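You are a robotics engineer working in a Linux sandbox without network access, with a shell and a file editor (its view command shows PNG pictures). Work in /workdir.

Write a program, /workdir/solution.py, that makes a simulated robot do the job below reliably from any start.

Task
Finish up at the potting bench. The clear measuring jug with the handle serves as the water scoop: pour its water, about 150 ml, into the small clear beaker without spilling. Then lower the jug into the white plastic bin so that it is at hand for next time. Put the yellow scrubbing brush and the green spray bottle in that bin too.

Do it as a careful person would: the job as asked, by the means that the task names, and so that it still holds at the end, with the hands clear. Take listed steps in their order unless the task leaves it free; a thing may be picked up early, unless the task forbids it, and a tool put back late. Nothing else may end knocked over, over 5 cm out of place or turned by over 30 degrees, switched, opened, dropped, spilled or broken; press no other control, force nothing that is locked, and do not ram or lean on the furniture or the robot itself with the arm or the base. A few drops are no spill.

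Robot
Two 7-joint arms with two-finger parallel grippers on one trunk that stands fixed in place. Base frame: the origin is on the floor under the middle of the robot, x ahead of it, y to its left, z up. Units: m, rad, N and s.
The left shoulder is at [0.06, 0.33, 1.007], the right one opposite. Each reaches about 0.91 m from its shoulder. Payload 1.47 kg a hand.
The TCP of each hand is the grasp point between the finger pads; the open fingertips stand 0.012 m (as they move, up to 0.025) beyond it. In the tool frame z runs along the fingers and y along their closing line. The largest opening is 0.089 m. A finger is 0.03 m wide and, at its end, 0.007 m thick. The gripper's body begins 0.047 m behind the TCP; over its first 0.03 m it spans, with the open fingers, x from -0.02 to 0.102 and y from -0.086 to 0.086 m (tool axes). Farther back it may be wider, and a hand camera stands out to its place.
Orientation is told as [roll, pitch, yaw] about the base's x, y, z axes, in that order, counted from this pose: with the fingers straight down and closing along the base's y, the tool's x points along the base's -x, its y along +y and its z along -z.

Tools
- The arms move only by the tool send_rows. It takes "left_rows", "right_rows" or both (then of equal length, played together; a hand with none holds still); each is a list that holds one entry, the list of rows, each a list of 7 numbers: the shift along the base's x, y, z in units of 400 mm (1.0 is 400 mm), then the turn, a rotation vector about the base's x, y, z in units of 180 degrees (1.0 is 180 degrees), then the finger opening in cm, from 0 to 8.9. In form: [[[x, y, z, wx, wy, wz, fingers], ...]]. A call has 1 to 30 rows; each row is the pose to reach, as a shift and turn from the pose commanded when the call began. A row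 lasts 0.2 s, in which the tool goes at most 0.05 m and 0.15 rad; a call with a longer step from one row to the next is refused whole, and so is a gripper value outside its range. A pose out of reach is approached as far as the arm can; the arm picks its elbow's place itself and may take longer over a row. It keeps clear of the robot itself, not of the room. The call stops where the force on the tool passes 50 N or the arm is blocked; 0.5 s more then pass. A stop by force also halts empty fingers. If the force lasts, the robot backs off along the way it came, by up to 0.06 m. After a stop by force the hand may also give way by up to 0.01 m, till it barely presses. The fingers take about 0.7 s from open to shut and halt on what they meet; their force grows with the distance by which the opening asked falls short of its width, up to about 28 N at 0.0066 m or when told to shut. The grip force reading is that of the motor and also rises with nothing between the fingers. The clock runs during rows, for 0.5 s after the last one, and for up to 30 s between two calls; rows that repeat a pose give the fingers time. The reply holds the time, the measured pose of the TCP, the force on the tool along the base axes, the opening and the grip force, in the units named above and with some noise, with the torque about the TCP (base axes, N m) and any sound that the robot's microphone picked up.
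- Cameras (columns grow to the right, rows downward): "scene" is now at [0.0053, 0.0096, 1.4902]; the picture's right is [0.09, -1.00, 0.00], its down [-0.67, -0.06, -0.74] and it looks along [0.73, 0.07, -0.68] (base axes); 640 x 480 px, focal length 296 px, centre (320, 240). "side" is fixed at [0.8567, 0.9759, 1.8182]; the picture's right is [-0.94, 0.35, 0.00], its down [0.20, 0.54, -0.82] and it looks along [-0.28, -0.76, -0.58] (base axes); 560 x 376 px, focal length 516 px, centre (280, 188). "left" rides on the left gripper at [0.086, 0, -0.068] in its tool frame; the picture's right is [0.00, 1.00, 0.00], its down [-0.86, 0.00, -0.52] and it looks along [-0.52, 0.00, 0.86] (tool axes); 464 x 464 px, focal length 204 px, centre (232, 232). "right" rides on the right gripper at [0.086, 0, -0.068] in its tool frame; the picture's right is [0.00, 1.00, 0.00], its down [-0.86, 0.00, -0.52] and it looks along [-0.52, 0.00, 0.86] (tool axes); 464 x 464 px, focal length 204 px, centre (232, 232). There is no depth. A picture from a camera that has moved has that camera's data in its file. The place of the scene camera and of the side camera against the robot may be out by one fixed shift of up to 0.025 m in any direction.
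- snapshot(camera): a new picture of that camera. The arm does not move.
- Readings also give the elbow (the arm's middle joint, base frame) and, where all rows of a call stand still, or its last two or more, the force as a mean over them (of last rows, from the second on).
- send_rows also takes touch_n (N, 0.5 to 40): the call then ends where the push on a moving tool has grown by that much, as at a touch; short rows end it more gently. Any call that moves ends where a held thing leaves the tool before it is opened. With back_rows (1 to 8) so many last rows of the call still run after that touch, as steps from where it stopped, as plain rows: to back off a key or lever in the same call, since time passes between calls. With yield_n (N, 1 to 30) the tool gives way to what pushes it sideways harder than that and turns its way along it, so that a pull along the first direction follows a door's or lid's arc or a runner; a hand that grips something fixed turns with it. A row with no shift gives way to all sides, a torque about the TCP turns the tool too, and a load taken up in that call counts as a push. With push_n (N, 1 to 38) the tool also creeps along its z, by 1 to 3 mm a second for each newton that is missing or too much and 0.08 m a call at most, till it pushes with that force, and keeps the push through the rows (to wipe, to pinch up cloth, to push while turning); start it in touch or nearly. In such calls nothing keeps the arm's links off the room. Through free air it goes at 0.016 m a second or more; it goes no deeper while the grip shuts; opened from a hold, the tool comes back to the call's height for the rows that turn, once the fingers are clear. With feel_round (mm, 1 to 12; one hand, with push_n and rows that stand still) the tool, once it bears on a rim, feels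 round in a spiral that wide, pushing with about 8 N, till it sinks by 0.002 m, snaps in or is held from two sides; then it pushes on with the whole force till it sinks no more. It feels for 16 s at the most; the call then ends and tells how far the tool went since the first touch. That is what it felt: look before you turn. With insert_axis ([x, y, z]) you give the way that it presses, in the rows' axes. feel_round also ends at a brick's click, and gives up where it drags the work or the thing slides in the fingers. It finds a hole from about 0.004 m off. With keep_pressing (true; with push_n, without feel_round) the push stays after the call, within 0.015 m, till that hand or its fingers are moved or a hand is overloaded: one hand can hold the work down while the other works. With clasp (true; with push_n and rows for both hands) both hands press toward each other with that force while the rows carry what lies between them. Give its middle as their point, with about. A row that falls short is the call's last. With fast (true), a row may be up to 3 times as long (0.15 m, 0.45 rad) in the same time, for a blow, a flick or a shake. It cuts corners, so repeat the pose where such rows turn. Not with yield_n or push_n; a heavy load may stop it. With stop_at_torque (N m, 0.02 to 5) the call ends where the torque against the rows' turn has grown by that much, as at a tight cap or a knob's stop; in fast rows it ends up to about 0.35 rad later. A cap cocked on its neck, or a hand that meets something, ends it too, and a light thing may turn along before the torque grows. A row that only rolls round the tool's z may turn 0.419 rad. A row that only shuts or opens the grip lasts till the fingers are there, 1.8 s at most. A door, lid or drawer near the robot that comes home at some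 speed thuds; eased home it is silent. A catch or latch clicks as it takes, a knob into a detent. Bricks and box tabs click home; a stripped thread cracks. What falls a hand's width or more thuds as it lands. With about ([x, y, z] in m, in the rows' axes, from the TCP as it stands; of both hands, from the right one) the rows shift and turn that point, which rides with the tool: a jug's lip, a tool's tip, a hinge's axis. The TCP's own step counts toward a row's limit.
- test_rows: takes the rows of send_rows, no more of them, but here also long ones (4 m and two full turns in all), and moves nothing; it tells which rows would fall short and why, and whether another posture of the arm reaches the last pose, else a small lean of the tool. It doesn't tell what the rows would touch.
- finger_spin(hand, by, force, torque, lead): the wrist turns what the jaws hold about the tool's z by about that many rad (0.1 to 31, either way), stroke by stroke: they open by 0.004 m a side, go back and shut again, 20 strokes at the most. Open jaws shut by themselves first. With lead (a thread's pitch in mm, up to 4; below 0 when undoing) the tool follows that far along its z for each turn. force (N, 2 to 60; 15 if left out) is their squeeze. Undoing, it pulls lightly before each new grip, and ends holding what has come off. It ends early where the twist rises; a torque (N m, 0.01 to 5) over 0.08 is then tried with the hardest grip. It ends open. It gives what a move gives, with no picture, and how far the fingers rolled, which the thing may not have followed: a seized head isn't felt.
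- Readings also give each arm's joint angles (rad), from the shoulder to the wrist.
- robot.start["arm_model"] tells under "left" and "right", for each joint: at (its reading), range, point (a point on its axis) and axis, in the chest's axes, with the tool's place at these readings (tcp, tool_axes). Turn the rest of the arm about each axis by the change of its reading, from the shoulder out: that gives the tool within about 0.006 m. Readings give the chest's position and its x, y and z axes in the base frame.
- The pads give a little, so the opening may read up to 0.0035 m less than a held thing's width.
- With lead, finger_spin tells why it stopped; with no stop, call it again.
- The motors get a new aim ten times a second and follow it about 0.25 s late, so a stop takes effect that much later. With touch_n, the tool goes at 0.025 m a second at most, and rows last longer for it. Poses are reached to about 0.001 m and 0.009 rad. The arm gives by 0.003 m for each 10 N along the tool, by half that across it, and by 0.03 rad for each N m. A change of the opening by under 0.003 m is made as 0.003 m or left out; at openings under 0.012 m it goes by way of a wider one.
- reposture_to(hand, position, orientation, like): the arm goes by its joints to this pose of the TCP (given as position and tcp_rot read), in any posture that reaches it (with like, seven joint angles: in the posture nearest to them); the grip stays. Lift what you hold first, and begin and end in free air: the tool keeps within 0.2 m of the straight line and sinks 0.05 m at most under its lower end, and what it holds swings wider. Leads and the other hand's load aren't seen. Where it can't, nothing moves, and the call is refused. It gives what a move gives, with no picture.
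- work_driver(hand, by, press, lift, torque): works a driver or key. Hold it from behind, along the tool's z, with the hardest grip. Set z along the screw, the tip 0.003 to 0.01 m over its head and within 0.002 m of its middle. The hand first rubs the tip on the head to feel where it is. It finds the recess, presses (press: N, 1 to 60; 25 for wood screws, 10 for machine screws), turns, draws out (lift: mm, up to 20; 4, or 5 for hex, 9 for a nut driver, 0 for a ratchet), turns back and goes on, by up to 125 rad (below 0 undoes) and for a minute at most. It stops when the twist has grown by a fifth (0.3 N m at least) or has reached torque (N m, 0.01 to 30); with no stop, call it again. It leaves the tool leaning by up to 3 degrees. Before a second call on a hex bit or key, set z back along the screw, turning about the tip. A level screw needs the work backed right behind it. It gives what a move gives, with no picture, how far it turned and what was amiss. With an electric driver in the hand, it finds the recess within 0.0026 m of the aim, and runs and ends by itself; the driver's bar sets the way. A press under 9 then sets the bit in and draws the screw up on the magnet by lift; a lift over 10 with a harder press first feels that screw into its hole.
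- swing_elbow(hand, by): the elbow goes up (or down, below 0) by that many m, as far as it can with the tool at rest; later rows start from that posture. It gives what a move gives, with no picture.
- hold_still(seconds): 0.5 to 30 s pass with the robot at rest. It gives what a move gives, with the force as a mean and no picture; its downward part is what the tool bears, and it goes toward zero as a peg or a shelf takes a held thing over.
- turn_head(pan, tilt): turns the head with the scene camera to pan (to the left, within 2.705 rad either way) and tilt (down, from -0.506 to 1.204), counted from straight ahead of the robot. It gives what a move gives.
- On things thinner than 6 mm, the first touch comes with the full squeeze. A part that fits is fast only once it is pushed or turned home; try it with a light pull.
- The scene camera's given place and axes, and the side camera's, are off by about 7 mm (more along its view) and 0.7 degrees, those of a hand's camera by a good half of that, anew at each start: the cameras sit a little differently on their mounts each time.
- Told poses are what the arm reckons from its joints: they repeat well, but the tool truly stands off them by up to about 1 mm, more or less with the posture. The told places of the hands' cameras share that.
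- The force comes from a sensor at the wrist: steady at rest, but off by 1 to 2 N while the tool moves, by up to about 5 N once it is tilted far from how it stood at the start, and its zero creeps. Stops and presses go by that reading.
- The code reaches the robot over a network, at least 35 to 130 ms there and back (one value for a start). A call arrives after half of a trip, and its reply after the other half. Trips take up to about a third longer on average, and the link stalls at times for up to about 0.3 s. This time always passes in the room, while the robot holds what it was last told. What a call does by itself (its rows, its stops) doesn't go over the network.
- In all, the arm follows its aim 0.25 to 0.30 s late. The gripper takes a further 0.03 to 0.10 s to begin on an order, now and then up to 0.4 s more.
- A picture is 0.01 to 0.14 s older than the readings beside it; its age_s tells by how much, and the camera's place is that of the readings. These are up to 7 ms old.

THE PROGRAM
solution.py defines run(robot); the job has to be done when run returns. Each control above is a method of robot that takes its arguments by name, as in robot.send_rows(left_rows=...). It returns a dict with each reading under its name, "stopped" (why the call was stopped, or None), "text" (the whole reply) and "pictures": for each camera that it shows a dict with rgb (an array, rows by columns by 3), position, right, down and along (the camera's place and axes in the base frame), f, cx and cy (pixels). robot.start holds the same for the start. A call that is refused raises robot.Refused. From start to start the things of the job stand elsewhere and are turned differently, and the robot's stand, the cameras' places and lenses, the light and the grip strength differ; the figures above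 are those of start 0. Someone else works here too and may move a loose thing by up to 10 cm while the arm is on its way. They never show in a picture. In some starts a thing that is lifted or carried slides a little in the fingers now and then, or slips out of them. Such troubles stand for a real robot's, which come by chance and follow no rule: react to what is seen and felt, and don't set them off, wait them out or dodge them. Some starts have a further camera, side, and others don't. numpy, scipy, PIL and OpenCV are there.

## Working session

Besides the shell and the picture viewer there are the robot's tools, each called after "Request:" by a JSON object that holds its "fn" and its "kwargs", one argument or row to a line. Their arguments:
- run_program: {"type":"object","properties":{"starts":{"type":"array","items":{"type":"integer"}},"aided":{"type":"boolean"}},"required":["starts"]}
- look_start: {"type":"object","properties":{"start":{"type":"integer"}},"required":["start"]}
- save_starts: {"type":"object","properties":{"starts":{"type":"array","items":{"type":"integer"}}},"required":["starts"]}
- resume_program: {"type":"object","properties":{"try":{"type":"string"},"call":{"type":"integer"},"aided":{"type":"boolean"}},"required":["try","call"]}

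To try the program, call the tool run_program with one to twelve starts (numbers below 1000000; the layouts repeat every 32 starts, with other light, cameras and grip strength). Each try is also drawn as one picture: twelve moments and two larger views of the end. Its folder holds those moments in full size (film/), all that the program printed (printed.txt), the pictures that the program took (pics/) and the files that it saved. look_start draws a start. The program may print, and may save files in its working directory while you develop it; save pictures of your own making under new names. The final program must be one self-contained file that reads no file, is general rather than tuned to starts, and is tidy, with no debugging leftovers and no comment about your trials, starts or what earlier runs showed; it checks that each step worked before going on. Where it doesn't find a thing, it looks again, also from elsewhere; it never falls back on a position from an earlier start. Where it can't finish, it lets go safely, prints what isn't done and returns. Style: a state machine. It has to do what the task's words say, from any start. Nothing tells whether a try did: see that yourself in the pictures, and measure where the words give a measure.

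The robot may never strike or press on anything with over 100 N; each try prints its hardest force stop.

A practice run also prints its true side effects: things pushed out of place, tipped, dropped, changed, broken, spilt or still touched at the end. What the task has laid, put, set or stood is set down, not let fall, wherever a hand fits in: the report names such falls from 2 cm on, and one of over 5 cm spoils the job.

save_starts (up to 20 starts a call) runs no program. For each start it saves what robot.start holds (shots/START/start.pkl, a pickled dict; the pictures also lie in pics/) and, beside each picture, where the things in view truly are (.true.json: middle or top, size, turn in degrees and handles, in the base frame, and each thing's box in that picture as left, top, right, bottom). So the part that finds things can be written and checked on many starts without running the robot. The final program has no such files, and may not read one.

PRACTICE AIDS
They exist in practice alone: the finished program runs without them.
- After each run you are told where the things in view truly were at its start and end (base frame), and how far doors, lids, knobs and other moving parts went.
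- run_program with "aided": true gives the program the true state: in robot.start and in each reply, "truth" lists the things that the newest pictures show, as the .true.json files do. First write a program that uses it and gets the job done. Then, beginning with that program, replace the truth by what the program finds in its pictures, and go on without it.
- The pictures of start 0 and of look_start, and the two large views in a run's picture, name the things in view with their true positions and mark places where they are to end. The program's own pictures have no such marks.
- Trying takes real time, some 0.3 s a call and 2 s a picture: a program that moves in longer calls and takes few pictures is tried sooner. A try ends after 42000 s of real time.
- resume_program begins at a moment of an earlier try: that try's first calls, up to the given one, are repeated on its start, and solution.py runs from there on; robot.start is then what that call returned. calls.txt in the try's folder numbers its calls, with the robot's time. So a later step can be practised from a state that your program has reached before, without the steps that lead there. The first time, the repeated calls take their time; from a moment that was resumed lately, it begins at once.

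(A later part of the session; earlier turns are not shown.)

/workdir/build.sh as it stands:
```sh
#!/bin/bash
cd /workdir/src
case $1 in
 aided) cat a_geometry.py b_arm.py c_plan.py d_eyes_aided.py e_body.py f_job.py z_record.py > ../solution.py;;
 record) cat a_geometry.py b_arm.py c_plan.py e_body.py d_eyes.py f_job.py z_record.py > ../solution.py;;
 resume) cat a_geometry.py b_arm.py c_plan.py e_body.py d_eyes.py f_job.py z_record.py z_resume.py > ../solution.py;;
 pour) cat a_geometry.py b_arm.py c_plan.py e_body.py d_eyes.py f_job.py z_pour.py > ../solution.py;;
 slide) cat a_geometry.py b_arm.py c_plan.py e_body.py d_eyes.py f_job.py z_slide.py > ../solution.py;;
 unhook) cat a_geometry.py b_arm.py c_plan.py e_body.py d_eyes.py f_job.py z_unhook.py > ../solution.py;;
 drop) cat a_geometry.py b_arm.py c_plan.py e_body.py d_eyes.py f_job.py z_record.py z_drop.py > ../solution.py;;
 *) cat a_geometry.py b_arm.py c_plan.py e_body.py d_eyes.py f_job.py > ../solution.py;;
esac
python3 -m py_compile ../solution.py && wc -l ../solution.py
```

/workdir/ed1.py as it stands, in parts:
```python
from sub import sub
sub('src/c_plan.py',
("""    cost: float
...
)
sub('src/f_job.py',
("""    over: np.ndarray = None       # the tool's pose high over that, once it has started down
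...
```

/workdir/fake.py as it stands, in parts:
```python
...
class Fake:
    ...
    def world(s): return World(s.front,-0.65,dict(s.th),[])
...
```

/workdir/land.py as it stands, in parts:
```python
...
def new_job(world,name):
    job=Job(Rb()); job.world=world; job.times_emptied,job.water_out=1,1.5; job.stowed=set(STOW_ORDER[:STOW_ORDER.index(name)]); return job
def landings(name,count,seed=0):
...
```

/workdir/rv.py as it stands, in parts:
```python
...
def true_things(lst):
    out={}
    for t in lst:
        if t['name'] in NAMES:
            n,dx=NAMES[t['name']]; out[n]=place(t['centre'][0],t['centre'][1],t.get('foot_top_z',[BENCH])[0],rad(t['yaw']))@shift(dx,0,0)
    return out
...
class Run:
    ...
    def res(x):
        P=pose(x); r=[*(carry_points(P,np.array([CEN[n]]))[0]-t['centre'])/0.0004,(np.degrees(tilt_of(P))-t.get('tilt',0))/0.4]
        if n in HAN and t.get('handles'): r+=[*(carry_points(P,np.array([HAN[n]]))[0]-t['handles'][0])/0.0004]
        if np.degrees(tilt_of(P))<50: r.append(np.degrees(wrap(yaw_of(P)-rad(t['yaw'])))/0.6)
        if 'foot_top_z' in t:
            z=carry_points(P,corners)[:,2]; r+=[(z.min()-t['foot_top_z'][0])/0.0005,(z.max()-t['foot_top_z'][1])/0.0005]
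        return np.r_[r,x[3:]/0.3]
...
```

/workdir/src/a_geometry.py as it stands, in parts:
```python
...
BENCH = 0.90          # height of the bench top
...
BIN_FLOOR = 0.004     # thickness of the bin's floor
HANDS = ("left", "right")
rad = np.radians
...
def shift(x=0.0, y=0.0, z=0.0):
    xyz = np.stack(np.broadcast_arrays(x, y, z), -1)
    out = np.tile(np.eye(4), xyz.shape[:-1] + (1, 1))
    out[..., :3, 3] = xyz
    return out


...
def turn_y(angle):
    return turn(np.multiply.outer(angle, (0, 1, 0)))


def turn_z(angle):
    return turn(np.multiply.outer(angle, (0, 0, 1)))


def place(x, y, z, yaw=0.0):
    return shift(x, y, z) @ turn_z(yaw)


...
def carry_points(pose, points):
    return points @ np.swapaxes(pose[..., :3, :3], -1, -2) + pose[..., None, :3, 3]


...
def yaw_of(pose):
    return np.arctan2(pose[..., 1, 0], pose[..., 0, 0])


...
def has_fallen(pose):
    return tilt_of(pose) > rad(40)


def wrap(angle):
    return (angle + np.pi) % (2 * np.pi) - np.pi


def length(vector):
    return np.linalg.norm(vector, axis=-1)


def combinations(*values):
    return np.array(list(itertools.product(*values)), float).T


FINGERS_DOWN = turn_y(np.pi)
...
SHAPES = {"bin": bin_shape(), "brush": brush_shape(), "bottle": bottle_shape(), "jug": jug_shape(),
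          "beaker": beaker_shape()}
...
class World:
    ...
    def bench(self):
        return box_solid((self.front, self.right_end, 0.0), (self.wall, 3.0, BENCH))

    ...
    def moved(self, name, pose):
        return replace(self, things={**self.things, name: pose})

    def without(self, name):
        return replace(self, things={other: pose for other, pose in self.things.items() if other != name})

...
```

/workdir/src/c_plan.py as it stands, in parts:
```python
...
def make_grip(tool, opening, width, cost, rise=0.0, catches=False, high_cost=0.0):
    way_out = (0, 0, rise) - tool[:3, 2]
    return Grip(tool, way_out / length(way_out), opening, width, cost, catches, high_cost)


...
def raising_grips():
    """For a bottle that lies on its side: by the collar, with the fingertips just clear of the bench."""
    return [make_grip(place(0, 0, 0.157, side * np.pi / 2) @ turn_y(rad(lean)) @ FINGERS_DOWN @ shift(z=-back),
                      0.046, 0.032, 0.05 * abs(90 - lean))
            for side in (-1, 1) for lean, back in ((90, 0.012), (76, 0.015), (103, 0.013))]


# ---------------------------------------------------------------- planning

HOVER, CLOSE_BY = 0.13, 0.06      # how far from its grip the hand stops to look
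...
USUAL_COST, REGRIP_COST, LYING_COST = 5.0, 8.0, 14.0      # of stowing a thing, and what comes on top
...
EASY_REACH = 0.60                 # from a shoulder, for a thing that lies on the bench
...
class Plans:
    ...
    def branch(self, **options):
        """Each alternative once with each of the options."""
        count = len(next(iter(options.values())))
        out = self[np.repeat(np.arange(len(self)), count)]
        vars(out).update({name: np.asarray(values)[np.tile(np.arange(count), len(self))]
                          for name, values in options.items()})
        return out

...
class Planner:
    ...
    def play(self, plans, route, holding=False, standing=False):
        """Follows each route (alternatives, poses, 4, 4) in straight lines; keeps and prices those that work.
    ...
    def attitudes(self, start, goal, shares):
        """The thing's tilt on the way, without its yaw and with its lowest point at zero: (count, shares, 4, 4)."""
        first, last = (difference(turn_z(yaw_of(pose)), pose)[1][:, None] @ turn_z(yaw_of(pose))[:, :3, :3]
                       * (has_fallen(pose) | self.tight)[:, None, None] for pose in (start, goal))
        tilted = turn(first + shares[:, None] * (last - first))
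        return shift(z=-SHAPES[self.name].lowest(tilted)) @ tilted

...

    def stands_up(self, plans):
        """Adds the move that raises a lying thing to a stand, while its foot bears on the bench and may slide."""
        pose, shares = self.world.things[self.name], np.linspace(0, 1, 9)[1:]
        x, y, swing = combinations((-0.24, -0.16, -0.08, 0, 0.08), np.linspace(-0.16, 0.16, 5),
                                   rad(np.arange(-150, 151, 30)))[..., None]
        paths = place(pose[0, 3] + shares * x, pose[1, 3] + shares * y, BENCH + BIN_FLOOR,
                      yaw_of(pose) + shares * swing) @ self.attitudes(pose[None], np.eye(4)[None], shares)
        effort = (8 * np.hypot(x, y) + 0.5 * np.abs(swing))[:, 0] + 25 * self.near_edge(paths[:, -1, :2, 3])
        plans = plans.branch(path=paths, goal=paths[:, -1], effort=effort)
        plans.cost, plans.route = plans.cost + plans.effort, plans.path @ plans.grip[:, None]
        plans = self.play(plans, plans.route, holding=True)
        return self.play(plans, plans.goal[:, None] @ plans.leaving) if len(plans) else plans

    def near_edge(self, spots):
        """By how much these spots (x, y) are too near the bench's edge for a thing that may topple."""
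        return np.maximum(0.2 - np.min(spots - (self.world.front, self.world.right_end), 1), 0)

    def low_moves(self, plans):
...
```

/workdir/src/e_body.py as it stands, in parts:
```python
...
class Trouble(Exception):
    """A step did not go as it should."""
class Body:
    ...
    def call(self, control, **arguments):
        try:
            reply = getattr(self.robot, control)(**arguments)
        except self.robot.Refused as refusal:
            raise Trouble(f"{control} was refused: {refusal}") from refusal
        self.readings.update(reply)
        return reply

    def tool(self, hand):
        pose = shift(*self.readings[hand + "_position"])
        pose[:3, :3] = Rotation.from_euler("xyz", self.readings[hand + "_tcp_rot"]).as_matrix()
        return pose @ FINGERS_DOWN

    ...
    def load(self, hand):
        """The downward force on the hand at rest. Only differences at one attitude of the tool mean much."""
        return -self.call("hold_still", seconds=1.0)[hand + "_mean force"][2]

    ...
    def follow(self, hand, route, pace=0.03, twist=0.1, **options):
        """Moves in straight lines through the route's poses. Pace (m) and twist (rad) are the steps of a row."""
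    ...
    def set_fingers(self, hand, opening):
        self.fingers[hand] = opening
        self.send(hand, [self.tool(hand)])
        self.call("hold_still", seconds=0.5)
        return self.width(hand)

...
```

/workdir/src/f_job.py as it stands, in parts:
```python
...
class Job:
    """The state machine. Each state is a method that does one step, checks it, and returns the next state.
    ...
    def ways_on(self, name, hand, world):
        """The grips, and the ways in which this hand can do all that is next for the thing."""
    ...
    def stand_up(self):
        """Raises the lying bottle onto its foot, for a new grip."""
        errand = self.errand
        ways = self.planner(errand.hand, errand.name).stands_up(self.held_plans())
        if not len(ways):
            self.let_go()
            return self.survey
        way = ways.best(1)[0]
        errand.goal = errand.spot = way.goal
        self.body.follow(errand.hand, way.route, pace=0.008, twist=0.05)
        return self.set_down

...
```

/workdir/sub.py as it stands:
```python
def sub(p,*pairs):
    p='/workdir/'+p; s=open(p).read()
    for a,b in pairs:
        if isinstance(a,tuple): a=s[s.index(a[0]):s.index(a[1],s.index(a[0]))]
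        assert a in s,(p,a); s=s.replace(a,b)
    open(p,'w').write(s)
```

```bash
cd /workdir; export OMP_NUM_THREADS=1; python - <<'EOF'
from sub import sub
sub('src/c_plan.py',
('''    """For a bottle that lies on its side: by the collar, with the fingertips just clear of the bench."""
    return [make_grip(place(0, 0, 0.157, side * np.pi / 2) @ turn_y(rad(lean)) @ FINGERS_DOWN @ shift(z=-back),
                      0.046, 0.032, 0.05 * abs(90 - lean))
            for side in (-1, 1) for lean, back in ((90, 0.012), (76, 0.015), (103, 0.013))]
''','''    """For a bottle that lies on its side: by the collar, with the fingertips just clear of the bench.

    Those that lean far toward its foot can only drag it, but they reach farther.
    """
    leans = ((90, 0.012), (76, 0.015), (103, 0.013), (120, 0.0155), (135, 0.0185))
    return [make_grip(place(0, 0, 0.157, side * np.pi / 2) @ turn_y(rad(lean)) @ FINGERS_DOWN @ shift(z=-back),
                      0.046, 0.032, 0.05 * abs(90 - lean)) for side in (-1, 1) for lean, back in leans]
'''),
(('''    def stands_up(self, plans):''','''    def near_edge'''),
'''    def stands_up(self, plans):
        """Adds the move that raises a lying thing to a stand, or else drags it nearer. Its foot stays on the bench."""
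        pose, shares = self.world.things[self.name], np.linspace(0, 1, 9)[1:]
        x, y, swing = combinations((-0.24, -0.16, -0.08, 0, 0.08), np.linspace(-0.16, 0.16, 5),
                                   rad(np.arange(-150, 151, 30)))[..., None]
        tracks = place(pose[0, 3] + shares * x, pose[1, 3] + shares * y, BENCH + BIN_FLOOR,
                       yaw_of(pose) + shares * swing)
        effort = (8 * np.hypot(x, y) + 0.5 * np.abs(swing))[:, 0] + 25 * self.near_edge(tracks[:, -1, :2, 3])
        tilts = self.attitudes(np.array([pose, pose]), np.array([np.eye(4), pose]), shares)
        plans = plans.branch(track=tracks, effort=effort).branch(tilt=tilts)
        plans.route, plans.goal = plans.track @ plans.tilt @ plans.grip[:, None], (plans.track @ plans.tilt)[:, -1]
        too_far = np.maximum(length(plans.route[:, -1, :2, 3] - self.arm.shoulder[:2]) - EASY_REACH, 0)
        plans.cost = plans.cost + plans.effort + has_fallen(plans.goal) * (REGRIP_COST + 60 * too_far)
        plans = self.play(plans, plans.route, holding=True)
        return self.play(plans, plans.goal[:, None] @ plans.leaving) if len(plans) else plans

'''))
sub('src/f_job.py',
('''"""Raises the lying bottle onto its foot, for a new grip."""''','''"""Raises the lying bottle onto its foot, or first drags it within easy reach, for a new grip."""'''))
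EOF
cat > land5.py <<'EOF'
"""Follows the chain drag > raise for sampled landings."""
from land import *
worlds,inside=landings('bottle',int(sys.argv[1]),int(sys.argv[2])); job=new_job(worlds[0],'bottle'); res=[]
for i,w in enumerate(worlds):
    job.world=w; story=[]; t0=time.time()
    for k in range(4):
        best=None
        for job.tight in (False,True):
            for hand in HANDS:
                grips,ways=job.ways_on('bottle',hand,job.world)
                if len(ways) and (best is None or ways.cost.min()<best[0].cost): best=(ways.best(1)[0],hand)
            if best: break
        if not best: story.append('none'); break
        way,hand=best; Q=job.world.things['bottle']; c=lambda P:carry_points(P,np.array([[0,0,0.157]]))[0,:2].round(2)
        story.append(f"{'drag' if has_fallen(way.goal) else 'raise'} {hand[0]}{way.choice%5}{'T'*job.tight} {way.cost:.1f} {c(Q)}>{c(way.goal)} foot {way.goal[:2,3].round(2)} sw {np.degrees(wrap(yaw_of(way.goal)-yaw_of(Q))):.0f}")
        job.world=job.world.moved('bottle',shift(z=-BIN_FLOOR)@way.goal)
        if not has_fallen(way.goal): break
    res.append((story[-1].startswith('raise'),len(story)))
    if len(story)>1 or story[0]=='none': print(i,f'front {w.front:.2f}',' | '.join(story),f'{time.time()-t0:.0f}s',flush=True)
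import collections; print(collections.Counter(res))
EOF
timeout 560 python land5.py 120 0
```

```text
0 front 0.34 drag l4 16.8 [0.84 0.15]>[0.63 0.24] foot [0.61 0.08] sw 60 | raise l1 1.9 [0.63 0.24]>[0.61 0.08] foot [0.61 0.08] sw -30 4s
3 front 0.29 drag l3 15.1 [0.75 0.26]>[0.6  0.29] foot [0.57 0.14] sw 30 | raise l1 2.0 [0.6  0.29]>[0.57 0.14] foot [0.57 0.14] sw -30 4s
4 front 0.39 drag l4 17.7 [0.89 0.19]>[0.64 0.4 ] foot [0.67 0.25] sw 120 | raise l0 2.1 [0.64 0.4 ]>[0.59 0.25] foot [0.59 0.25] sw -30 2s
7 front 0.34 drag l4 19.1 [0.85 0.26]>[0.61 0.3 ] foot [0.59 0.14] sw 30 | raise l1 2.0 [0.61 0.3 ]>[0.59 0.14] foot [0.59 0.14] sw -30 3s
11 front 0.34 drag l3 16.3 [0.85 0.26]>[0.58 0.14] foot [0.62 0.29] sw -90 | raise l0 1.3 [0.58 0.14]>[0.62 0.29] foot [0.62 0.29] sw 30 3s
12 front 0.39 none 0s
13 front 0.39 none 0s
15 front 0.35 none 0s
16 front 0.30 drag l3 15.1 [0.75 0.32]>[0.59 0.35] foot [0.59 0.19] sw 30 | raise l1 2.6 [0.59 0.35]>[0.59 0.27] foot [0.59 0.27] sw -30 3s
21 front 0.35 drag l3 16.2 [0.84 0.37]>[0.63 0.38] foot [0.61 0.23] sw 60 | raise l0 2.3 [0.63 0.38]>[0.61 0.31] foot [0.61 0.31] sw -30 2s
25 front 0.34 drag l3 14.5 [ 0.64 -0.  ]>[0.56 0.03] foot [0.65 0.16] sw -30 | raise l0 1.3 [0.56 0.03]>[0.65 0.16] foot [0.65 0.16] sw 30 3s
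27 front 0.24 drag l3 15.1 [0.75 0.33]>[0.61 0.37] foot [0.55 0.23] sw 30 | raise l1 1.8 [0.61 0.37]>[0.55 0.23] foot [0.55 0.23] sw 0 3s
28 front 0.33 drag l4 17.9 [0.83 0.31]>[0.67 0.39] foot [0.52 0.44] sw 0 | raise l2 2.6 [0.67 0.39]>[0.52 0.44] foot [0.52 0.44] sw -30 2s
29 front 0.35 none 0s
40 front 0.35 drag l3 15.1 [0.77 0.22]>[0.63 0.28] foot [0.55 0.14] sw 30 | raise l0 1.8 [0.63 0.28]>[0.55 0.14] foot [0.55 0.14] sw 0 4s
42 front 0.34 none 0s
52 front 0.34 none 0s
57 front 0.34 drag l3 16.6 [0.85 0.39]>[0.64 0.37] foot [0.55 0.25] sw 30 | raise l0 2.6 [0.64 0.37]>[0.55 0.41] foot [0.55 0.41] sw 0 3s
61 front 0.33 drag l3 15.1 [0.77 0.32]>[0.62 0.35] foot [0.6 0.2] sw 30 | raise l1 1.9 [0.62 0.35]>[0.6 0.2] foot [0.6 0.2] sw -30 3s
62 front 0.35 drag l3 15.2 [0.76 0.3 ]>[0.6  0.32] foot [0.6  0.16] sw 30 | raise l1 2.0 [0.6  0.32]>[0.6  0.16] foot [0.6  0.16] sw -30 3s
69 front 0.34 drag l3 15.1 [0.76 0.24]>[0.6  0.28] foot [0.57 0.13] sw 30 | raise l1 1.9 [0.6  0.28]>[0.57 0.13] foot [0.57 0.13] sw -30 3s
71 front 0.39 none 0s
74 front 0.34 drag l3 16.5 [0.83 0.4 ]>[0.64 0.29] foot [0.6  0.44] sw -90 | raise l2 3.3 [0.64 0.29]>[0.52 0.44] foot [0.52 0.44] sw 30 3s
77 front 0.35 drag l3 16.5 [0.79 0.16]>[0.6 0.4] foot [0.66 0.25] sw 150 | raise l0 3.2 [0.6 0.4]>[0.58 0.33] foot [0.58 0.33] sw -60 2s
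85 front 0.38 drag l4 16.8 [0.87 0.33]>[0.65 0.39] foot [0.67 0.23] sw 60 | raise l0 3.0 [0.65 0.39]>[0.59 0.23] foot [0.59 0.23] sw -60 3s
90 front 0.39 drag l4 18.0 [0.87 0.28]>[0.64 0.4 ] foot [0.59 0.25] sw 30 | raise l0 1.5 [0.64 0.4 ]>[0.59 0.25] foot [0.59 0.25] sw -30 2s
91 front 0.34 drag l3 14.5 [0.73 0.33]>[0.66 0.35] foot [0.66 0.19] sw 30 | raise l0 2.0 [0.66 0.35]>[0.66 0.27] foot [0.66 0.27] sw -30 3s
95 front 0.34 drag l3 15.1 [0.75 0.37]>[0.59 0.38] foot [0.6  0.23] sw 30 | raise l0 2.2 [0.59 0.38]>[0.6  0.23] foot [0.6  0.23] sw -60 3s
99 front 0.33 drag l2 14.4 [0.48 0.08]>[0.48 0.16] foot [0.63 0.22] sw 0 | raise l0 2.4 [0.48 0.16]>[0.63 0.22] foot [0.63 0.22] sw 60 3s
100 front 0.29 drag l3 14.7 [0.57 0.04]>[0.51 0.08] foot [0.63 0.18] sw -30 | raise l0 2.0 [0.51 0.08]>[0.55 0.18] foot [0.55 0.18] sw 30 3s
105 front 0.29 drag r3 15.6 [0.68 0.09]>[0.52 0.06] foot [ 0.62 -0.06] sw 60 | raise r1 3.9 [0.52 0.06]>[0.54 0.02] foot [0.54 0.02] sw -60 3s
106 front 0.34 drag l4 17.2 [0.86 0.09]>[0.66 0.28] foot [0.62 0.13] sw 90 | raise l1 2.1 [0.66 0.28]>[0.62 0.13] foot [0.62 0.13] sw -30 3s
107 front 0.34 drag l4 16.8 [0.8  0.05]>[0.61 0.16] foot [0.57 0.01] sw 60 | raise l0 1.3 [0.61 0.16]>[0.57 0.01] foot [0.57 0.01] sw -30 4s
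116 front 0.39 none 0s
Counter({(True, 1): 86, (True, 2): 26, (False, 1): 8})
```

```bash
cd /workdir; export OMP_NUM_THREADS=1; python - <<'EOF'
from sub import sub
sub('src/c_plan.py',
(('''    def stands_up(self, plans):''','''    def near_edge'''),
'''    def stands_up(self, plans):
        """Adds the move that raises a lying thing to a stand, or else drags it nearer. Its foot stays on the bench."""
        pose, shares = self.world.things[self.name], np.linspace(0, 1, 9)[1:]
        x, y, swing = combinations((-0.24, -0.16, -0.08, 0, 0.08), np.linspace(-0.16, 0.16, 5),
                                   rad(np.arange(-150, 151, 30)))[..., None] * shares
        plans = plans.branch(track=place(pose[0, 3] + x, pose[1, 3] + y, BENCH + BIN_FLOOR, yaw_of(pose) + swing),
                             effort=(8 * np.hypot(x, y) + 0.5 * np.abs(swing))[:, -1])
        plans = plans.branch(tilt=self.attitudes(np.array([pose, pose]), np.array([np.eye(4), pose]), shares))
        path = plans.track @ plans.tilt
        plans.route, plans.goal = path @ plans.grip[:, None], path[:, -1]
        middles = carry_points(plans.goal, SHAPES[self.name].middle)[:, 0, :2]
        too_far = np.maximum(length(plans.route[:, -1, :2, 3] - self.arm.shoulder[:2]) - EASY_REACH, 0)
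        dragging = has_fallen(plans.goal) * (REGRIP_COST + plans.effort + 60 * too_far)
        plans.cost = plans.cost + plans.effort + 25 * self.near_edge(middles) + dragging
        plans = self.play(plans, plans.route, holding=True)
        return self.play(plans, plans.goal[:, None] @ plans.leaving) if len(plans) else plans

'''))
EOF
timeout 560 python land5.py 120 0
```

```text
0 front 0.34 drag l4 17.9 [0.84 0.15]>[0.63 0.24] foot [0.61 0.08] sw 60 | raise l1 1.9 [0.63 0.24]>[0.61 0.08] foot [0.61 0.08] sw -30 4s
3 front 0.29 drag l3 15.8 [0.75 0.26]>[0.6  0.29] foot [0.65 0.14] sw 60 | raise l0 2.7 [0.6  0.29]>[0.65 0.14] foot [0.65 0.14] sw -90 3s
4 front 0.39 drag l4 19.4 [0.89 0.19]>[0.64 0.4 ] foot [0.67 0.25] sw 120 | raise l0 2.1 [0.64 0.4 ]>[0.59 0.25] foot [0.59 0.25] sw -30 2s
7 front 0.34 drag l4 20.7 [0.85 0.26]>[0.61 0.3 ] foot [0.59 0.14] sw 30 | raise l1 2.0 [0.61 0.3 ]>[0.59 0.14] foot [0.59 0.14] sw -30 3s
11 front 0.34 drag l3 17.7 [0.85 0.26]>[0.58 0.14] foot [0.62 0.29] sw -90 | raise l0 1.3 [0.58 0.14]>[0.62 0.29] foot [0.62 0.29] sw 30 3s
12 front 0.39 none 0s
13 front 0.39 none 0s
15 front 0.35 none 0s
16 front 0.30 drag l3 15.5 [0.75 0.32]>[0.67 0.35] foot [0.67 0.19] sw 30 | raise l1 2.9 [0.67 0.35]>[0.59 0.27] foot [0.59 0.27] sw -30 3s
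21 front 0.35 drag l3 17.6 [0.84 0.37]>[0.63 0.38] foot [0.61 0.23] sw 60 | raise l0 2.3 [0.63 0.38]>[0.61 0.31] foot [0.61 0.31] sw -30 2s
25 front 0.34 drag l3 14.7 [ 0.64 -0.  ]>[0.56 0.03] foot [0.65 0.16] sw -30 | raise l0 1.3 [0.56 0.03]>[0.65 0.16] foot [0.65 0.16] sw 30 3s
27 front 0.24 drag l3 15.8 [0.75 0.33]>[0.61 0.38] foot [0.63 0.23] sw 60 | raise l1 2.8 [0.61 0.38]>[0.63 0.31] foot [0.63 0.31] sw -30 3s
28 front 0.33 drag l4 19.0 [0.83 0.31]>[0.67 0.39] foot [0.52 0.44] sw 0 | raise l2 2.6 [0.67 0.39]>[0.52 0.44] foot [0.52 0.44] sw -30 2s
29 front 0.35 none 0s
40 front 0.35 drag l3 15.8 [0.77 0.22]>[0.63 0.3 ] foot [0.63 0.14] sw 60 | raise l1 1.9 [0.63 0.3 ]>[0.63 0.14] foot [0.63 0.14] sw -30 3s
42 front 0.34 none 0s
52 front 0.34 none 0s
57 front 0.34 drag l3 18.3 [0.85 0.39]>[0.64 0.37] foot [0.55 0.25] sw 30 | raise l0 2.6 [0.64 0.37]>[0.55 0.41] foot [0.55 0.41] sw 0 3s
61 front 0.33 drag l3 16.0 [0.77 0.32]>[0.62 0.34] foot [0.68 0.2 ] sw 60 | raise l1 3.0 [0.62 0.34]>[0.6  0.28] foot [0.6  0.28] sw -30 2s
62 front 0.35 drag l3 16.1 [0.76 0.3 ]>[0.6  0.32] foot [0.6  0.16] sw 30 | raise l1 2.0 [0.6  0.32]>[0.6  0.16] foot [0.6  0.16] sw -30 3s
69 front 0.34 drag l3 15.8 [0.76 0.24]>[0.6  0.28] foot [0.65 0.13] sw 60 | raise l0 2.2 [0.6  0.28]>[0.65 0.13] foot [0.65 0.13] sw -60 3s
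71 front 0.39 none 0s
74 front 0.34 drag l3 17.7 [0.83 0.4 ]>[0.67 0.4 ] foot [0.52 0.36] sw 0 | raise l2 3.9 [0.67 0.4 ]>[0.52 0.36] foot [0.52 0.36] sw 30 3s
77 front 0.35 drag l3 17.8 [0.79 0.16]>[0.6 0.4] foot [0.66 0.25] sw 150 | raise l0 3.2 [0.6 0.4]>[0.58 0.33] foot [0.58 0.33] sw -60 2s
85 front 0.38 drag l4 17.9 [0.87 0.33]>[0.65 0.39] foot [0.67 0.23] sw 60 | raise l0 3.0 [0.65 0.39]>[0.59 0.23] foot [0.59 0.23] sw -60 3s
90 front 0.39 drag l4 19.6 [0.87 0.28]>[0.64 0.4 ] foot [0.67 0.25] sw 60 | raise l0 2.4 [0.64 0.4 ]>[0.59 0.25] foot [0.59 0.25] sw -30 2s
91 front 0.34 drag l3 14.7 [0.73 0.33]>[0.66 0.35] foot [0.66 0.19] sw 30 | raise l0 2.0 [0.66 0.35]>[0.66 0.27] foot [0.66 0.27] sw -30 3s
95 front 0.34 drag l3 15.5 [0.75 0.37]>[0.67 0.38] foot [0.68 0.23] sw 30 | raise l0 2.3 [0.67 0.38]>[0.68 0.23] foot [0.68 0.23] sw -60 3s
99 front 0.33 drag l2 15.2 [0.48 0.08]>[0.48 0.16] foot [0.63 0.22] sw 0 | raise l0 2.4 [0.48 0.16]>[0.63 0.22] foot [0.63 0.22] sw 60 3s
100 front 0.29 drag l3 15.0 [0.57 0.04]>[0.51 0.08] foot [0.63 0.18] sw -30 | raise l0 2.0 [0.51 0.08]>[0.55 0.18] foot [0.55 0.18] sw 30 3s
105 front 0.29 drag r3 16.1 [0.68 0.09]>[0.52 0.06] foot [ 0.62 -0.06] sw 60 | raise r1 3.9 [0.52 0.06]>[0.54 0.02] foot [0.54 0.02] sw -60 3s
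106 front 0.34 drag l4 18.6 [0.86 0.09]>[0.66 0.28] foot [0.62 0.13] sw 90 | raise l1 2.1 [0.66 0.28]>[0.62 0.13] foot [0.62 0.13] sw -30 3s
107 front 0.34 drag l4 17.9 [0.8  0.05]>[0.61 0.16] foot [0.57 0.01] sw 60 | raise l0 1.3 [0.61 0.16]>[0.57 0.01] foot [0.57 0.01] sw -30 4s
116 front 0.39 none 0s
Counter({(True, 1): 86, (True, 2): 26, (False, 1): 8})
```

```bash
cd /workdir; export OMP_NUM_THREADS=1; python - <<'EOF'
from sub import sub
sub('src/c_plan.py',
(('''    def stands_up(self, plans):''','''    def near_edge'''),
'''    def stands_up(self, plans):
        """Adds the move that raises a lying thing to a stand, or else drags it nearer. Its foot stays on the bench."""
        pose, shares = self.world.things[self.name], np.linspace(0, 1, 9)[1:]
        x, y, swing = combinations((-0.24, -0.16, -0.08, 0, 0.08), np.linspace(-0.16, 0.16, 5),
                                   rad(np.arange(-150, 151, 30)))[..., None] * shares
        plans = plans.branch(track=place(pose[0, 3] + x, pose[1, 3] + y, BENCH + BIN_FLOOR, yaw_of(pose) + swing),
                             slide=np.hypot(x, y)[:, -1], swing=np.abs(swing)[:, -1])
        plans = plans.branch(tilt=self.attitudes(np.array([pose, pose]), np.array([np.eye(4), pose]), shares))
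        path = plans.track @ plans.tilt
        plans.route, plans.goal = path @ plans.grip[:, None], path[:, -1]
        too_near = self.near_edge(carry_points(plans.goal, SHAPES[self.name].middle)[:, 0, :2])
        too_far = np.maximum(length(plans.route[:, -1, :2, 3] - self.arm.shoulder[:2]) - EASY_REACH, 0)
        dragging = has_fallen(plans.goal) * (REGRIP_COST + 3 * plans.swing + (too_far / 0.04) ** 2)
        plans.cost = plans.cost + 8 * plans.slide + 0.5 * plans.swing + 25 * too_near + dragging
        plans = self.play(plans, plans.route, holding=True)
        return self.play(plans, plans.goal[:, None] @ plans.leaving) if len(plans) else plans

'''))
EOF
timeout 560 python land5.py 120 0
```

```text
0 front 0.34 drag l4 17.1 [0.84 0.15]>[0.68 0.23] foot [0.53 0.16] sw 0 | raise l2 2.2 [0.68 0.23]>[0.53 0.16] foot [0.53 0.16] sw 0 5s
3 front 0.29 drag l3 14.9 [0.75 0.26]>[0.67 0.26] foot [0.57 0.14] sw 0 | raise l2 2.3 [0.67 0.26]>[0.57 0.14] foot [0.57 0.14] sw -30 4s
4 front 0.39 drag l4 17.8 [0.89 0.19]>[0.65 0.27] foot [0.51 0.33] sw 0 | raise l0 3.5 [0.65 0.27]>[0.59 0.41] foot [0.59 0.41] sw -30 2s
7 front 0.34 drag l4 19.2 [0.85 0.26]>[0.69 0.34] foot [0.59 0.22] sw 0 | raise l2 3.0 [0.69 0.34]>[0.59 0.14] foot [0.59 0.14] sw -30 2s
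11 front 0.34 drag l3 16.5 [0.85 0.26]>[0.69 0.26] foot [0.54 0.29] sw 0 | raise l2 3.2 [0.69 0.26]>[0.54 0.37] foot [0.54 0.37] sw -30 3s
12 front 0.39 none 0s
13 front 0.39 none 0s
15 front 0.35 none 0s
16 front 0.30 drag l3 14.8 [0.75 0.32]>[0.67 0.32] foot [0.59 0.19] sw 0 | raise l0 2.6 [0.67 0.32]>[0.51 0.19] foot [0.51 0.19] sw -30 3s
21 front 0.35 drag l3 16.1 [0.84 0.37]>[0.68 0.37] foot [0.53 0.31] sw 0 | raise l2 3.3 [0.68 0.37]>[0.53 0.31] foot [0.53 0.31] sw 30 3s
25 front 0.34 drag l3 14.8 [ 0.64 -0.  ]>[ 0.56 -0.  ] foot [0.57 0.16] sw 0 | raise l0 1.1 [ 0.56 -0.  ]>[0.57 0.16] foot [0.57 0.16] sw 0 3s
27 front 0.24 drag l3 14.8 [0.75 0.33]>[0.67 0.33] foot [0.55 0.23] sw 0 | raise l2 2.8 [0.67 0.33]>[0.47 0.23] foot [0.47 0.23] sw 0 3s
28 front 0.33 drag l3 17.5 [0.83 0.31]>[0.67 0.39] foot [0.52 0.44] sw 0 | raise l2 2.6 [0.67 0.39]>[0.52 0.44] foot [0.52 0.44] sw -30 2s
29 front 0.35 none 0s
40 front 0.35 drag l3 15.4 [0.77 0.22]>[0.69 0.3 ] foot [0.55 0.22] sw 0 | raise l2 4.1 [0.69 0.3 ]>[0.55 0.3 ] foot [0.55 0.3 ] sw 0 3s
42 front 0.34 none 0s
52 front 0.34 none 0s
57 front 0.34 drag l3 16.7 [0.85 0.39]>[0.69 0.39] foot [0.55 0.33] sw 0 | raise l2 4.7 [0.69 0.39]>[0.63 0.33] foot [0.63 0.33] sw 0 2s
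61 front 0.33 drag l3 15.3 [0.77 0.32]>[0.69 0.32] foot [0.6 0.2] sw 0 | raise l2 3.4 [0.69 0.32]>[0.52 0.28] foot [0.52 0.28] sw 0 3s
62 front 0.35 drag l3 15.0 [0.76 0.3 ]>[0.68 0.3 ] foot [0.6  0.16] sw 0 | raise l0 3.5 [0.68 0.3 ]>[0.52 0.08] foot [0.52 0.08] sw 0 3s
69 front 0.34 drag l3 15.0 [0.76 0.24]>[0.68 0.24] foot [0.57 0.13] sw 0 | raise l2 2.8 [0.68 0.24]>[0.57 0.05] foot [0.57 0.05] sw 0 3s
71 front 0.39 none 0s
74 front 0.34 drag l3 16.0 [0.83 0.4 ]>[0.67 0.4 ] foot [0.52 0.36] sw 0 | raise l2 3.9 [0.67 0.4 ]>[0.52 0.36] foot [0.52 0.36] sw 30 2s
77 front 0.35 drag l3 17.3 [0.79 0.16]>[0.71 0.32] foot [0.58 0.41] sw 0 | raise l2 2.1 [0.71 0.32]>[0.58 0.41] foot [0.58 0.41] sw 0 2s
85 front 0.38 drag l4 17.6 [0.87 0.33]>[0.63 0.33] foot [0.51 0.23] sw 0 | raise l0 1.9 [0.63 0.33]>[0.59 0.23] foot [0.59 0.23] sw 0 3s
90 front 0.39 drag l4 18.7 [0.87 0.28]>[0.71 0.36] foot [0.59 0.25] sw 0 | raise l2 2.1 [0.71 0.36]>[0.59 0.25] foot [0.59 0.25] sw 0 2s
91 front 0.34 drag l3 14.8 [0.73 0.33]>[0.65 0.33] foot [0.58 0.19] sw 0 | raise l0 2.1 [0.65 0.33]>[0.66 0.27] foot [0.66 0.27] sw 0 3s
95 front 0.34 drag l3 14.9 [0.75 0.37]>[0.67 0.37] foot [0.6  0.23] sw 0 | raise l0 1.6 [0.67 0.37]>[0.6  0.23] foot [0.6  0.23] sw -30 3s
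99 front 0.33 drag l2 14.6 [0.48 0.08]>[0.48 0.16] foot [0.63 0.22] sw 0 | raise l0 2.4 [0.48 0.16]>[0.63 0.22] foot [0.63 0.22] sw 60 2s
100 front 0.29 drag l3 14.8 [0.57 0.04]>[0.57 0.12] foot [0.63 0.26] sw 0 | raise l0 1.3 [0.57 0.12]>[0.63 0.26] foot [0.63 0.26] sw 30 3s
105 front 0.29 drag r3 16.0 [0.68 0.09]>[0.52 0.09] foot [ 0.46 -0.06] sw 0 | raise l1 2.8 [0.52 0.09]>[0.54 0.02] foot [0.54 0.02] sw -30 4s
106 front 0.34 drag l4 17.6 [0.86 0.09]>[0.62 0.09] foot [0.46 0.13] sw 0 | raise l2 3.3 [0.62 0.09]>[0.54 0.13] foot [0.54 0.13] sw 30 4s
107 front 0.34 drag l4 17.4 [0.8  0.05]>[0.64 0.21] foot [0.49 0.17] sw 0 | raise l0 3.3 [0.64 0.21]>[0.57 0.17] foot [0.57 0.17] sw 60 4s
116 front 0.39 none 0s
Counter({(True, 1): 86, (True, 2): 26, (False, 1): 8})
```

```bash
cd /workdir; export OMP_NUM_THREADS=1; python - <<'EOF'
from sub import sub
sub('src/c_plan.py',
(('''    def stands_up(self, plans):''','''    def near_edge'''),
'''    def stands_up(self, plans):
        """Adds the move that raises a lying thing to a stand, or else drags it nearer. Its foot stays on the bench."""
        pose, shares, swings = self.world.things[self.name], np.linspace(0, 1, 9)[1:], rad(np.arange(-150, 151, 30))
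        rising, lying = self.attitudes(np.array([pose, pose]), np.array([np.eye(4), pose]), shares)
        x, y = combinations((-0.24, -0.16, -0.08, 0, 0.08), np.linspace(-0.16, 0.16, 5))[..., None] * shares
        plans = plans.branch(track=place(pose[0, 3] + x, pose[1, 3] + y, BENCH + BIN_FLOOR, yaw_of(pose)),
                             track_cost=8 * np.hypot(x, y)[:, -1])
        plans = plans.branch(tilt=[turn_z(shares * swing) @ rising for swing in swings] + [lying],
                             tilt_cost=np.r_[0.5 * np.abs(swings), REGRIP_COST])
        path = plans.track @ plans.tilt
        plans.route, plans.goal = path @ plans.grip[:, None], path[:, -1]
        too_near = self.near_edge(carry_points(plans.goal, SHAPES[self.name].middle)[:, 0, :2])
        too_far = has_fallen(plans.goal) * (length(plans.route[:, -1, :2, 3] - self.arm.shoulder[:2]) - EASY_REACH)
        plans.cost = plans.cost + plans.track_cost + plans.tilt_cost + 25 * too_near + 50 * np.maximum(too_far, 0)
        plans = self.play(plans, plans.route, holding=True)
        return self.play(plans, plans.goal[:, None] @ plans.leaving) if len(plans) else plans

'''))
EOF
timeout 560 python land5.py 120 0; sed -n 1,524p src/d_eyes.py | grep -n "def \|^class " 
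```

```text
0 front 0.34 drag l4 17.5 [0.84 0.15]>[0.6  0.15] foot [0.45 0.08] sw 0 | raise l0 2.0 [0.6  0.15]>[0.53 0.08] foot [0.53 0.08] sw 0 2s
3 front 0.29 drag l3 15.5 [0.75 0.26]>[0.67 0.26] foot [0.57 0.14] sw 0 | raise l2 2.3 [0.67 0.26]>[0.57 0.14] foot [0.57 0.14] sw -30 2s
4 front 0.39 drag l4 17.8 [0.89 0.19]>[0.65 0.27] foot [0.51 0.33] sw 0 | raise l0 3.5 [0.65 0.27]>[0.59 0.41] foot [0.59 0.41] sw -30 1s
7 front 0.34 drag l4 19.7 [0.85 0.26]>[0.61 0.1 ] foot [ 0.51 -0.02] sw 0 | raise l0 2.9 [0.61 0.1 ]>[0.59 0.14] foot [0.59 0.14] sw -30 2s
11 front 0.34 drag l3 16.8 [0.85 0.26]>[0.61 0.26] foot [0.46 0.29] sw 0 | raise l0 2.6 [0.61 0.26]>[0.54 0.37] foot [0.54 0.37] sw -30 2s
12 front 0.39 none 0s
13 front 0.39 none 0s
15 front 0.35 none 0s
16 front 0.30 drag l3 15.2 [0.75 0.32]>[0.67 0.32] foot [0.59 0.19] sw 0 | raise l0 2.6 [0.67 0.32]>[0.51 0.19] foot [0.51 0.19] sw -30 2s
21 front 0.35 drag l3 16.6 [0.84 0.37]>[0.68 0.37] foot [0.53 0.31] sw 0 | raise l2 3.3 [0.68 0.37]>[0.53 0.31] foot [0.53 0.31] sw 30 1s
25 front 0.34 drag l3 14.8 [ 0.64 -0.  ]>[ 0.56 -0.  ] foot [0.57 0.16] sw 0 | raise l0 1.1 [ 0.56 -0.  ]>[0.57 0.16] foot [0.57 0.16] sw 0 2s
27 front 0.24 drag l3 15.2 [0.75 0.33]>[0.67 0.33] foot [0.55 0.23] sw 0 | raise l2 2.8 [0.67 0.33]>[0.47 0.23] foot [0.47 0.23] sw 0 2s
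28 front 0.33 drag l4 17.6 [0.83 0.31]>[0.67 0.39] foot [0.52 0.44] sw 0 | raise l2 2.6 [0.67 0.39]>[0.52 0.44] foot [0.52 0.44] sw -30 1s
29 front 0.35 none 0s
40 front 0.35 drag l3 16.0 [0.77 0.22]>[0.61 0.22] foot [0.47 0.14] sw 0 | raise l0 2.8 [0.61 0.22]>[0.55 0.14] foot [0.55 0.14] sw 30 2s
42 front 0.34 none 0s
52 front 0.34 none 0s
57 front 0.34 drag l3 16.9 [0.85 0.39]>[0.61 0.39] foot [0.47 0.33] sw 0 | raise l0 2.6 [0.61 0.39]>[0.55 0.41] foot [0.55 0.41] sw 30 1s
61 front 0.33 drag l3 16.0 [0.77 0.32]>[0.61 0.32] foot [0.52 0.2 ] sw 0 | raise l0 2.1 [0.61 0.32]>[0.6 0.2] foot [0.6 0.2] sw -30 2s
62 front 0.35 drag l3 15.8 [0.76 0.3 ]>[0.68 0.3 ] foot [0.6  0.16] sw 0 | raise l0 3.5 [0.68 0.3 ]>[0.52 0.08] foot [0.52 0.08] sw 0 2s
69 front 0.34 drag l3 15.6 [0.76 0.24]>[0.68 0.32] foot [0.57 0.21] sw 0 | raise l0 3.2 [0.68 0.32]>[0.65 0.13] foot [0.65 0.13] sw 0 2s
71 front 0.39 none 0s
74 front 0.34 drag l3 16.3 [0.83 0.4 ]>[0.67 0.32] foot [0.52 0.28] sw 0 | raise l2 2.9 [0.67 0.32]>[0.52 0.28] foot [0.52 0.28] sw 30 2s
77 front 0.35 drag l3 18.3 [0.79 0.16]>[0.71 0.32] foot [0.58 0.41] sw 0 | raise l2 2.1 [0.71 0.32]>[0.58 0.41] foot [0.58 0.41] sw 0 1s
85 front 0.38 drag l4 17.6 [0.87 0.33]>[0.63 0.33] foot [0.51 0.23] sw 0 | raise l0 1.9 [0.63 0.33]>[0.59 0.23] foot [0.59 0.23] sw 0 2s
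90 front 0.39 drag l4 19.7 [0.87 0.28]>[0.71 0.36] foot [0.59 0.25] sw 0 | raise l2 2.1 [0.71 0.36]>[0.59 0.25] foot [0.59 0.25] sw 0 1s
91 front 0.34 drag l3 14.8 [0.73 0.33]>[0.65 0.33] foot [0.58 0.19] sw 0 | raise l0 2.1 [0.65 0.33]>[0.66 0.27] foot [0.66 0.27] sw 0 2s
95 front 0.34 drag l3 15.2 [0.75 0.37]>[0.67 0.37] foot [0.6  0.23] sw 0 | raise l0 1.6 [0.67 0.37]>[0.6  0.23] foot [0.6  0.23] sw -30 2s
99 front 0.33 drag l2 14.6 [0.48 0.08]>[0.48 0.16] foot [0.63 0.22] sw 0 | raise l0 2.4 [0.48 0.16]>[0.63 0.22] foot [0.63 0.22] sw 60 1s
100 front 0.29 drag l3 14.8 [0.57 0.04]>[0.57 0.12] foot [0.63 0.26] sw 0 | raise l0 1.3 [0.57 0.12]>[0.63 0.26] foot [0.63 0.26] sw 30 2s
105 front 0.29 drag r3 16.5 [0.68 0.09]>[0.52 0.09] foot [ 0.46 -0.06] sw 0 | raise l1 2.8 [0.52 0.09]>[0.54 0.02] foot [0.54 0.02] sw -30 2s
106 front 0.34 drag l4 17.6 [0.86 0.09]>[0.62 0.09] foot [0.46 0.13] sw 0 | raise l2 3.3 [0.62 0.09]>[0.54 0.13] foot [0.54 0.13] sw 30 2s
107 front 0.34 drag l4 17.4 [0.8  0.05]>[0.64 0.21] foot [0.49 0.17] sw 0 | raise l0 3.3 [0.64 0.21]>[0.57 0.17] foot [0.57 0.17] sw 60 2s
116 front 0.39 none 0s
Counter({(True, 1): 86, (True, 2): 26, (False, 1): 8})
11:def sample(image, pixels):
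18:def blurred(image, blur):
22:def slope(image, blur):
26:def fill(image, pixels, value):
31:def across(pixels, within):
38:def bench_grid(xs, ys, z=BENCH):
42:def hand_parts(opening):
53:class Camera:
59:class View:
62:    def __init__(self, picture, camera, hand=None):
79:    def position(self):
82:    def wood_in(self, colours):
87:    def project(self, points):
91:    def mask(self, bodies):
101:def remembered(method):
103:    def recall(self, key):
110:class Sight:
113:    def __init__(self, view, world=None, name=None):
132:    def evidence(self, colour):
142:    def slopes(self, blur):
147:        def level(vectors, noise):
162:class Coloured:
166:    def __init__(self, parts):
175:    def rough(self, sight, poses):
179:    def fit(self, sight, poses, _):
197:class Curve:
209:class Clear:
213:    def __init__(self, foot, rim, height, side_weight, curves):
217:    def sides(self, sight, poses):
227:    def rough(self, sight, poses):
230:    def fit(self, sight, poses, leeway):
281:def search(score, spread, rounds, count):
294:def mount_offset(views):
296:    def contrast(offsets):
313:def motions(offsets):
317:def grid(xs, ys, yaws=(0.0,)):
322:class Finder:
325:    def __init__(self, name, views, world, look=None):
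329:    def score(self, poses, leeway=FINE):
332:    def sums(self, pose, count=2):
337:    def quality(self, pose):
343:    def shows(self, pose, expected=False):
347:    def nudged(self, pose, offsets):
352:    def settle(self, pose, distance, leeway, rounds):
358:        def score(offsets):
363:    def near(self, pose):
366:    def likeliest(self, poses, count):
371:    def among(self, low, high, attitude=np.eye(4)):
391:    def around(self, pose, reach=0.13):
399:    def anywhere(self, may_lie, unless=None):
407:    def better(self, pose, rivals):
413:    def as_seen(self, tool, hold):
418:        def score(offsets, leeway):
426:    def slide(self, tool, seen, catches):
433:        def slides(offsets):
436:        def score(offsets, play=loose, leeway=FINE):
441:        def close_in(offsets, spread, play=loose, leeway=FINE):
452:def find_bench(views):
462:def find_clutter(views, world):
476:def scene_offset(view, world):
481:    def score(offsets):
488:class Eyes:
491:    def __init__(self, body):
497:    def view_of(self, name, picture):
501:    def look(self, *names):
505:    def get_bearings(self, views):
521:    def with_clutter(self, world):
```

```bash
cd /workdir; export OMP_NUM_THREADS=1; cat src/z_record.py; cat > src/z_topple.py <<'EOF'


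_choose, _take = Job.choose, Job.take
def choose(self):
    for key in ("water", "jug", "brush"):
        self.given_up[key] = "skipped for practice"
    state = _choose(self)
    if self.errand:
        e = self.errand
        print('errand', e.hand, [k for k, g in enumerate(self.grips['raise']) if g is e.grip], 'tight', self.tight,
              np.round(carry_points(self.world.things['bottle'], np.array([[0, 0, 0], [0, 0, 0.157]])), 3).tolist(),
              self.body.readings['time_s'])
    return state
def take(self):
    if getattr(self, 'toppled', False):
        return _take(self)
    self.toppled = True
    e, body = self.errand, self.body
    pose = self.world.things['bottle']
    body.set_fingers(e.hand, 0.012)
    ahead = (pose @ e.grip.tool)[:3, 2] * (1, 1, 0)
    up = shift(z=0.045 if e.grip.catches else 0.0)
    with suppress(Trouble):
        body.follow(e.hand, [up @ body.tool(e.hand), shift(*0.035 * ahead) @ up @ pose @ e.grip.tool], pace=0.006)
    body.call('hold_still', seconds=1.5)
    self.world = self.world.without('bottle')
    raise Trouble('pushed over for practice')
Job.choose, Job.take = choose, take
EOF
sed -i 's|^ drop) | topple) cat a_geometry.py b_arm.py c_plan.py e_body.py d_eyes.py f_job.py z_record.py z_topple.py > ../solution.py;;\n drop) |' build.sh
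cat > /tmp/bl.py <<'EOF'
import sys; sys.path.insert(0,'/workdir')
from rv import *
FRONT=pickle.load(open('/workdir/v/front.pkl','rb'))
for s in range(32):
    th={}
    for f in glob.glob(f'/workdir/shots/{s}/pics/*.true.json'): th.update(true_things(json.load(open(f))['things']))
    b=th['bottle']; print(s,b[:2,3],round(np.degrees(yaw_of(b))),'wall',round(FRONT[s]+0.6,2))
EOF
python /tmp/bl.py; ./build.sh record
```

```text
_run = run
def run(robot):
    import pickle, inspect, time
    log=[]; calls=[]; fits=[]
    def state():
        e=job.errand
        return dict(errand=e and dict(name=e.name,hand=e.hand,hold=e.hold,grip=e.grip.tool,seen=e.seen,goal=e.goal,pour=e.pour and dict(vars(e.pour))),world=job.world and dict(vars(job.world)))
    class Spy:
        start=robot.start; Refused=robot.Refused
        def __getattr__(s,n):
            f=getattr(robot,n)
            def g(**k):
                tags=[fr.function for fr in inspect.stack(0)[1:10]]; t0=time.time()
                try: r=f(**k)
                except robot.Refused as why:
                    print('refused',len(calls),n,str(why)[:90]); raise
                calls.append(dict(name=n,args=k,tags=tags,reply={a:b for a,b in r.items() if a not in('pictures',)},wall=(t0,time.time()),**state()))
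                if n=='snapshot':
                    pics={c:{**p,'rgb':cv2.imencode('.png',p['rgb'])[1]} for c,p in r['pictures'].items()}
                    log.append(dict(call=len(calls),tags=tags,camera=k['camera'],pictures=pics,truth=r.get('truth'),readings={a:b for a,b in job.body.readings.items() if a not in('pictures','truth','text','arm_model')},
                        cams=job.world and {c:dict(vars(v)) for c,v in job.eyes.cameras.items()},**state()))
                return r
            return g
    shows,slide=Finder.shows,Finder.slide
    def shows2(s,pose,*a):
        if inspect.stack(0)[1].function!='slide': fits.append(dict(call=len(calls),kind=inspect.stack(0)[1].function,name=s.name,pose=pose,q=s.quality(pose),views=len(s.sights)))
        return shows(s,pose,*a)
    def slide2(s,tool,seen,catches):
        D=slide(s,tool,seen,catches)
        fits.append(dict(call=len(calls),kind='hold',name=s.name,pose=tool@D@invert(job.errand.hold),slide=D,q=s.quality(tool@D@invert(seen)),views=len(s.sights))); return D
    Finder.shows,Finder.slide=shows2,slide2
    job=Job(Spy())
    try: job.run()
    finally:
        pickle.dump((robot.start,log),open('log.pkl','wb')); pickle.dump(calls,open('calls.pkl','wb')); pickle.dump(fits,open('fits.pkl','wb'))
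0 [0.664 0.319] -90 wall 0.94
1 [0.771 0.188] -126 wall 0.99
2 [0.729 0.171] -152 wall 0.94
3 [0.703 0.171] -149 wall 0.89
4 [0.799 0.375] 50 wall 0.99
5 [ 0.835 -0.028] 143 wall 0.89
6 [0.708 0.148] 0 wall 0.94
7 [0.915 0.282] 173 wall 0.98
8 [0.828 0.251] 111 wall 0.94
9 [0.633 0.223] 116 wall 0.89
10 [0.757 0.195] 139 wall 0.94
11 [0.792 0.157] -86 wall 0.99
12 [0.657 0.232] -70 wall 0.94
13 [0.605 0.169] -33 wall 0.94
14 [0.682 0.386] 73 wall 0.94
15 [0.863 0.361] 7 wall 0.95
16 [0.712 0.285] -12 wall 0.94
17 [0.603 0.256] -154 wall 0.94
18 [0.877 0.297] 90 wall 0.94
19 [0.699 0.379] -44 wall 0.93
20 [0.813 0.333] 36 wall 0.9
21 [0.846 0.34 ] -176 wall 0.99
22 [0.666 0.135] 161 wall 0.89
23 [0.758 0.239] -110 wall 0.84
24 [0.693 0.223] -152 wall 0.89
25 [0.801 0.352] -41 wall 0.93
26 [0.658 0.104] -53 wall 0.93
27 [0.585 0.264] -115 wall 0.94
28 [0.724 0.293] -154 wall 0.98
29 [0.747 0.365] 175 wall 0.95
30 [0.898 0.315] 20 wall 0.95
31 [0.858 0.148] -68 wall 0.94
2132 ../solution.py
```

Request:
{"fn": "run_program", "kwargs": {
  "starts": [3411]
}}

```text
start 3411: the program ran to its end; ended at 258 s after 137 calls; force stops 0; side effects: none; picture: runs/042_start3411/film.png
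truly, at the start (base frame, m): measuring jug middle [0.449, 0.356, 0.972], turned -87.0 degrees; lab beaker middle [0.48, 0.164, 0.947], turned 56.0 degrees; linen basket middle [0.713, 0.064, 0.95], turned 175.0 degrees; bench brush middle [0.448, -0.376, 0.942], turned -32.0 degrees; plant mister middle [0.694, 0.384, 1.012], turned -44.0 degrees; plant mister trigger middle [0.672, 0.405, 1.08], turned to -0.0 degrees (shut 0.0, open 20.0)
truly, at the end (base frame, m): measuring jug middle [0.684, 0.161, 0.976], turned 136.0 degrees; lab beaker middle [0.48, 0.164, 0.947], turned 56.0 degrees; linen basket middle [0.713, 0.064, 0.95], turned 175.0 degrees; bench brush middle [0.695, -0.013, 0.946], turned 26.0 degrees; plant mister middle [0.618, 0.062, 1.016], turned -97.0 degrees; plant mister trigger middle [0.622, 0.093, 1.084], turned to -0.0 degrees (shut 0.0, open 20.0)
truly, parts that move: plant mister trigger turns from 0 (shut) to 20 (open) degrees: -0 at the start, -0 to -0 on the way, -0 at the end
Done: the water is in the beaker; the jug, the brush and the spray bottle are in the bin.
```

```bash
cd /workdir; ./build.sh topple
```

```text
2160 ../solution.py
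```

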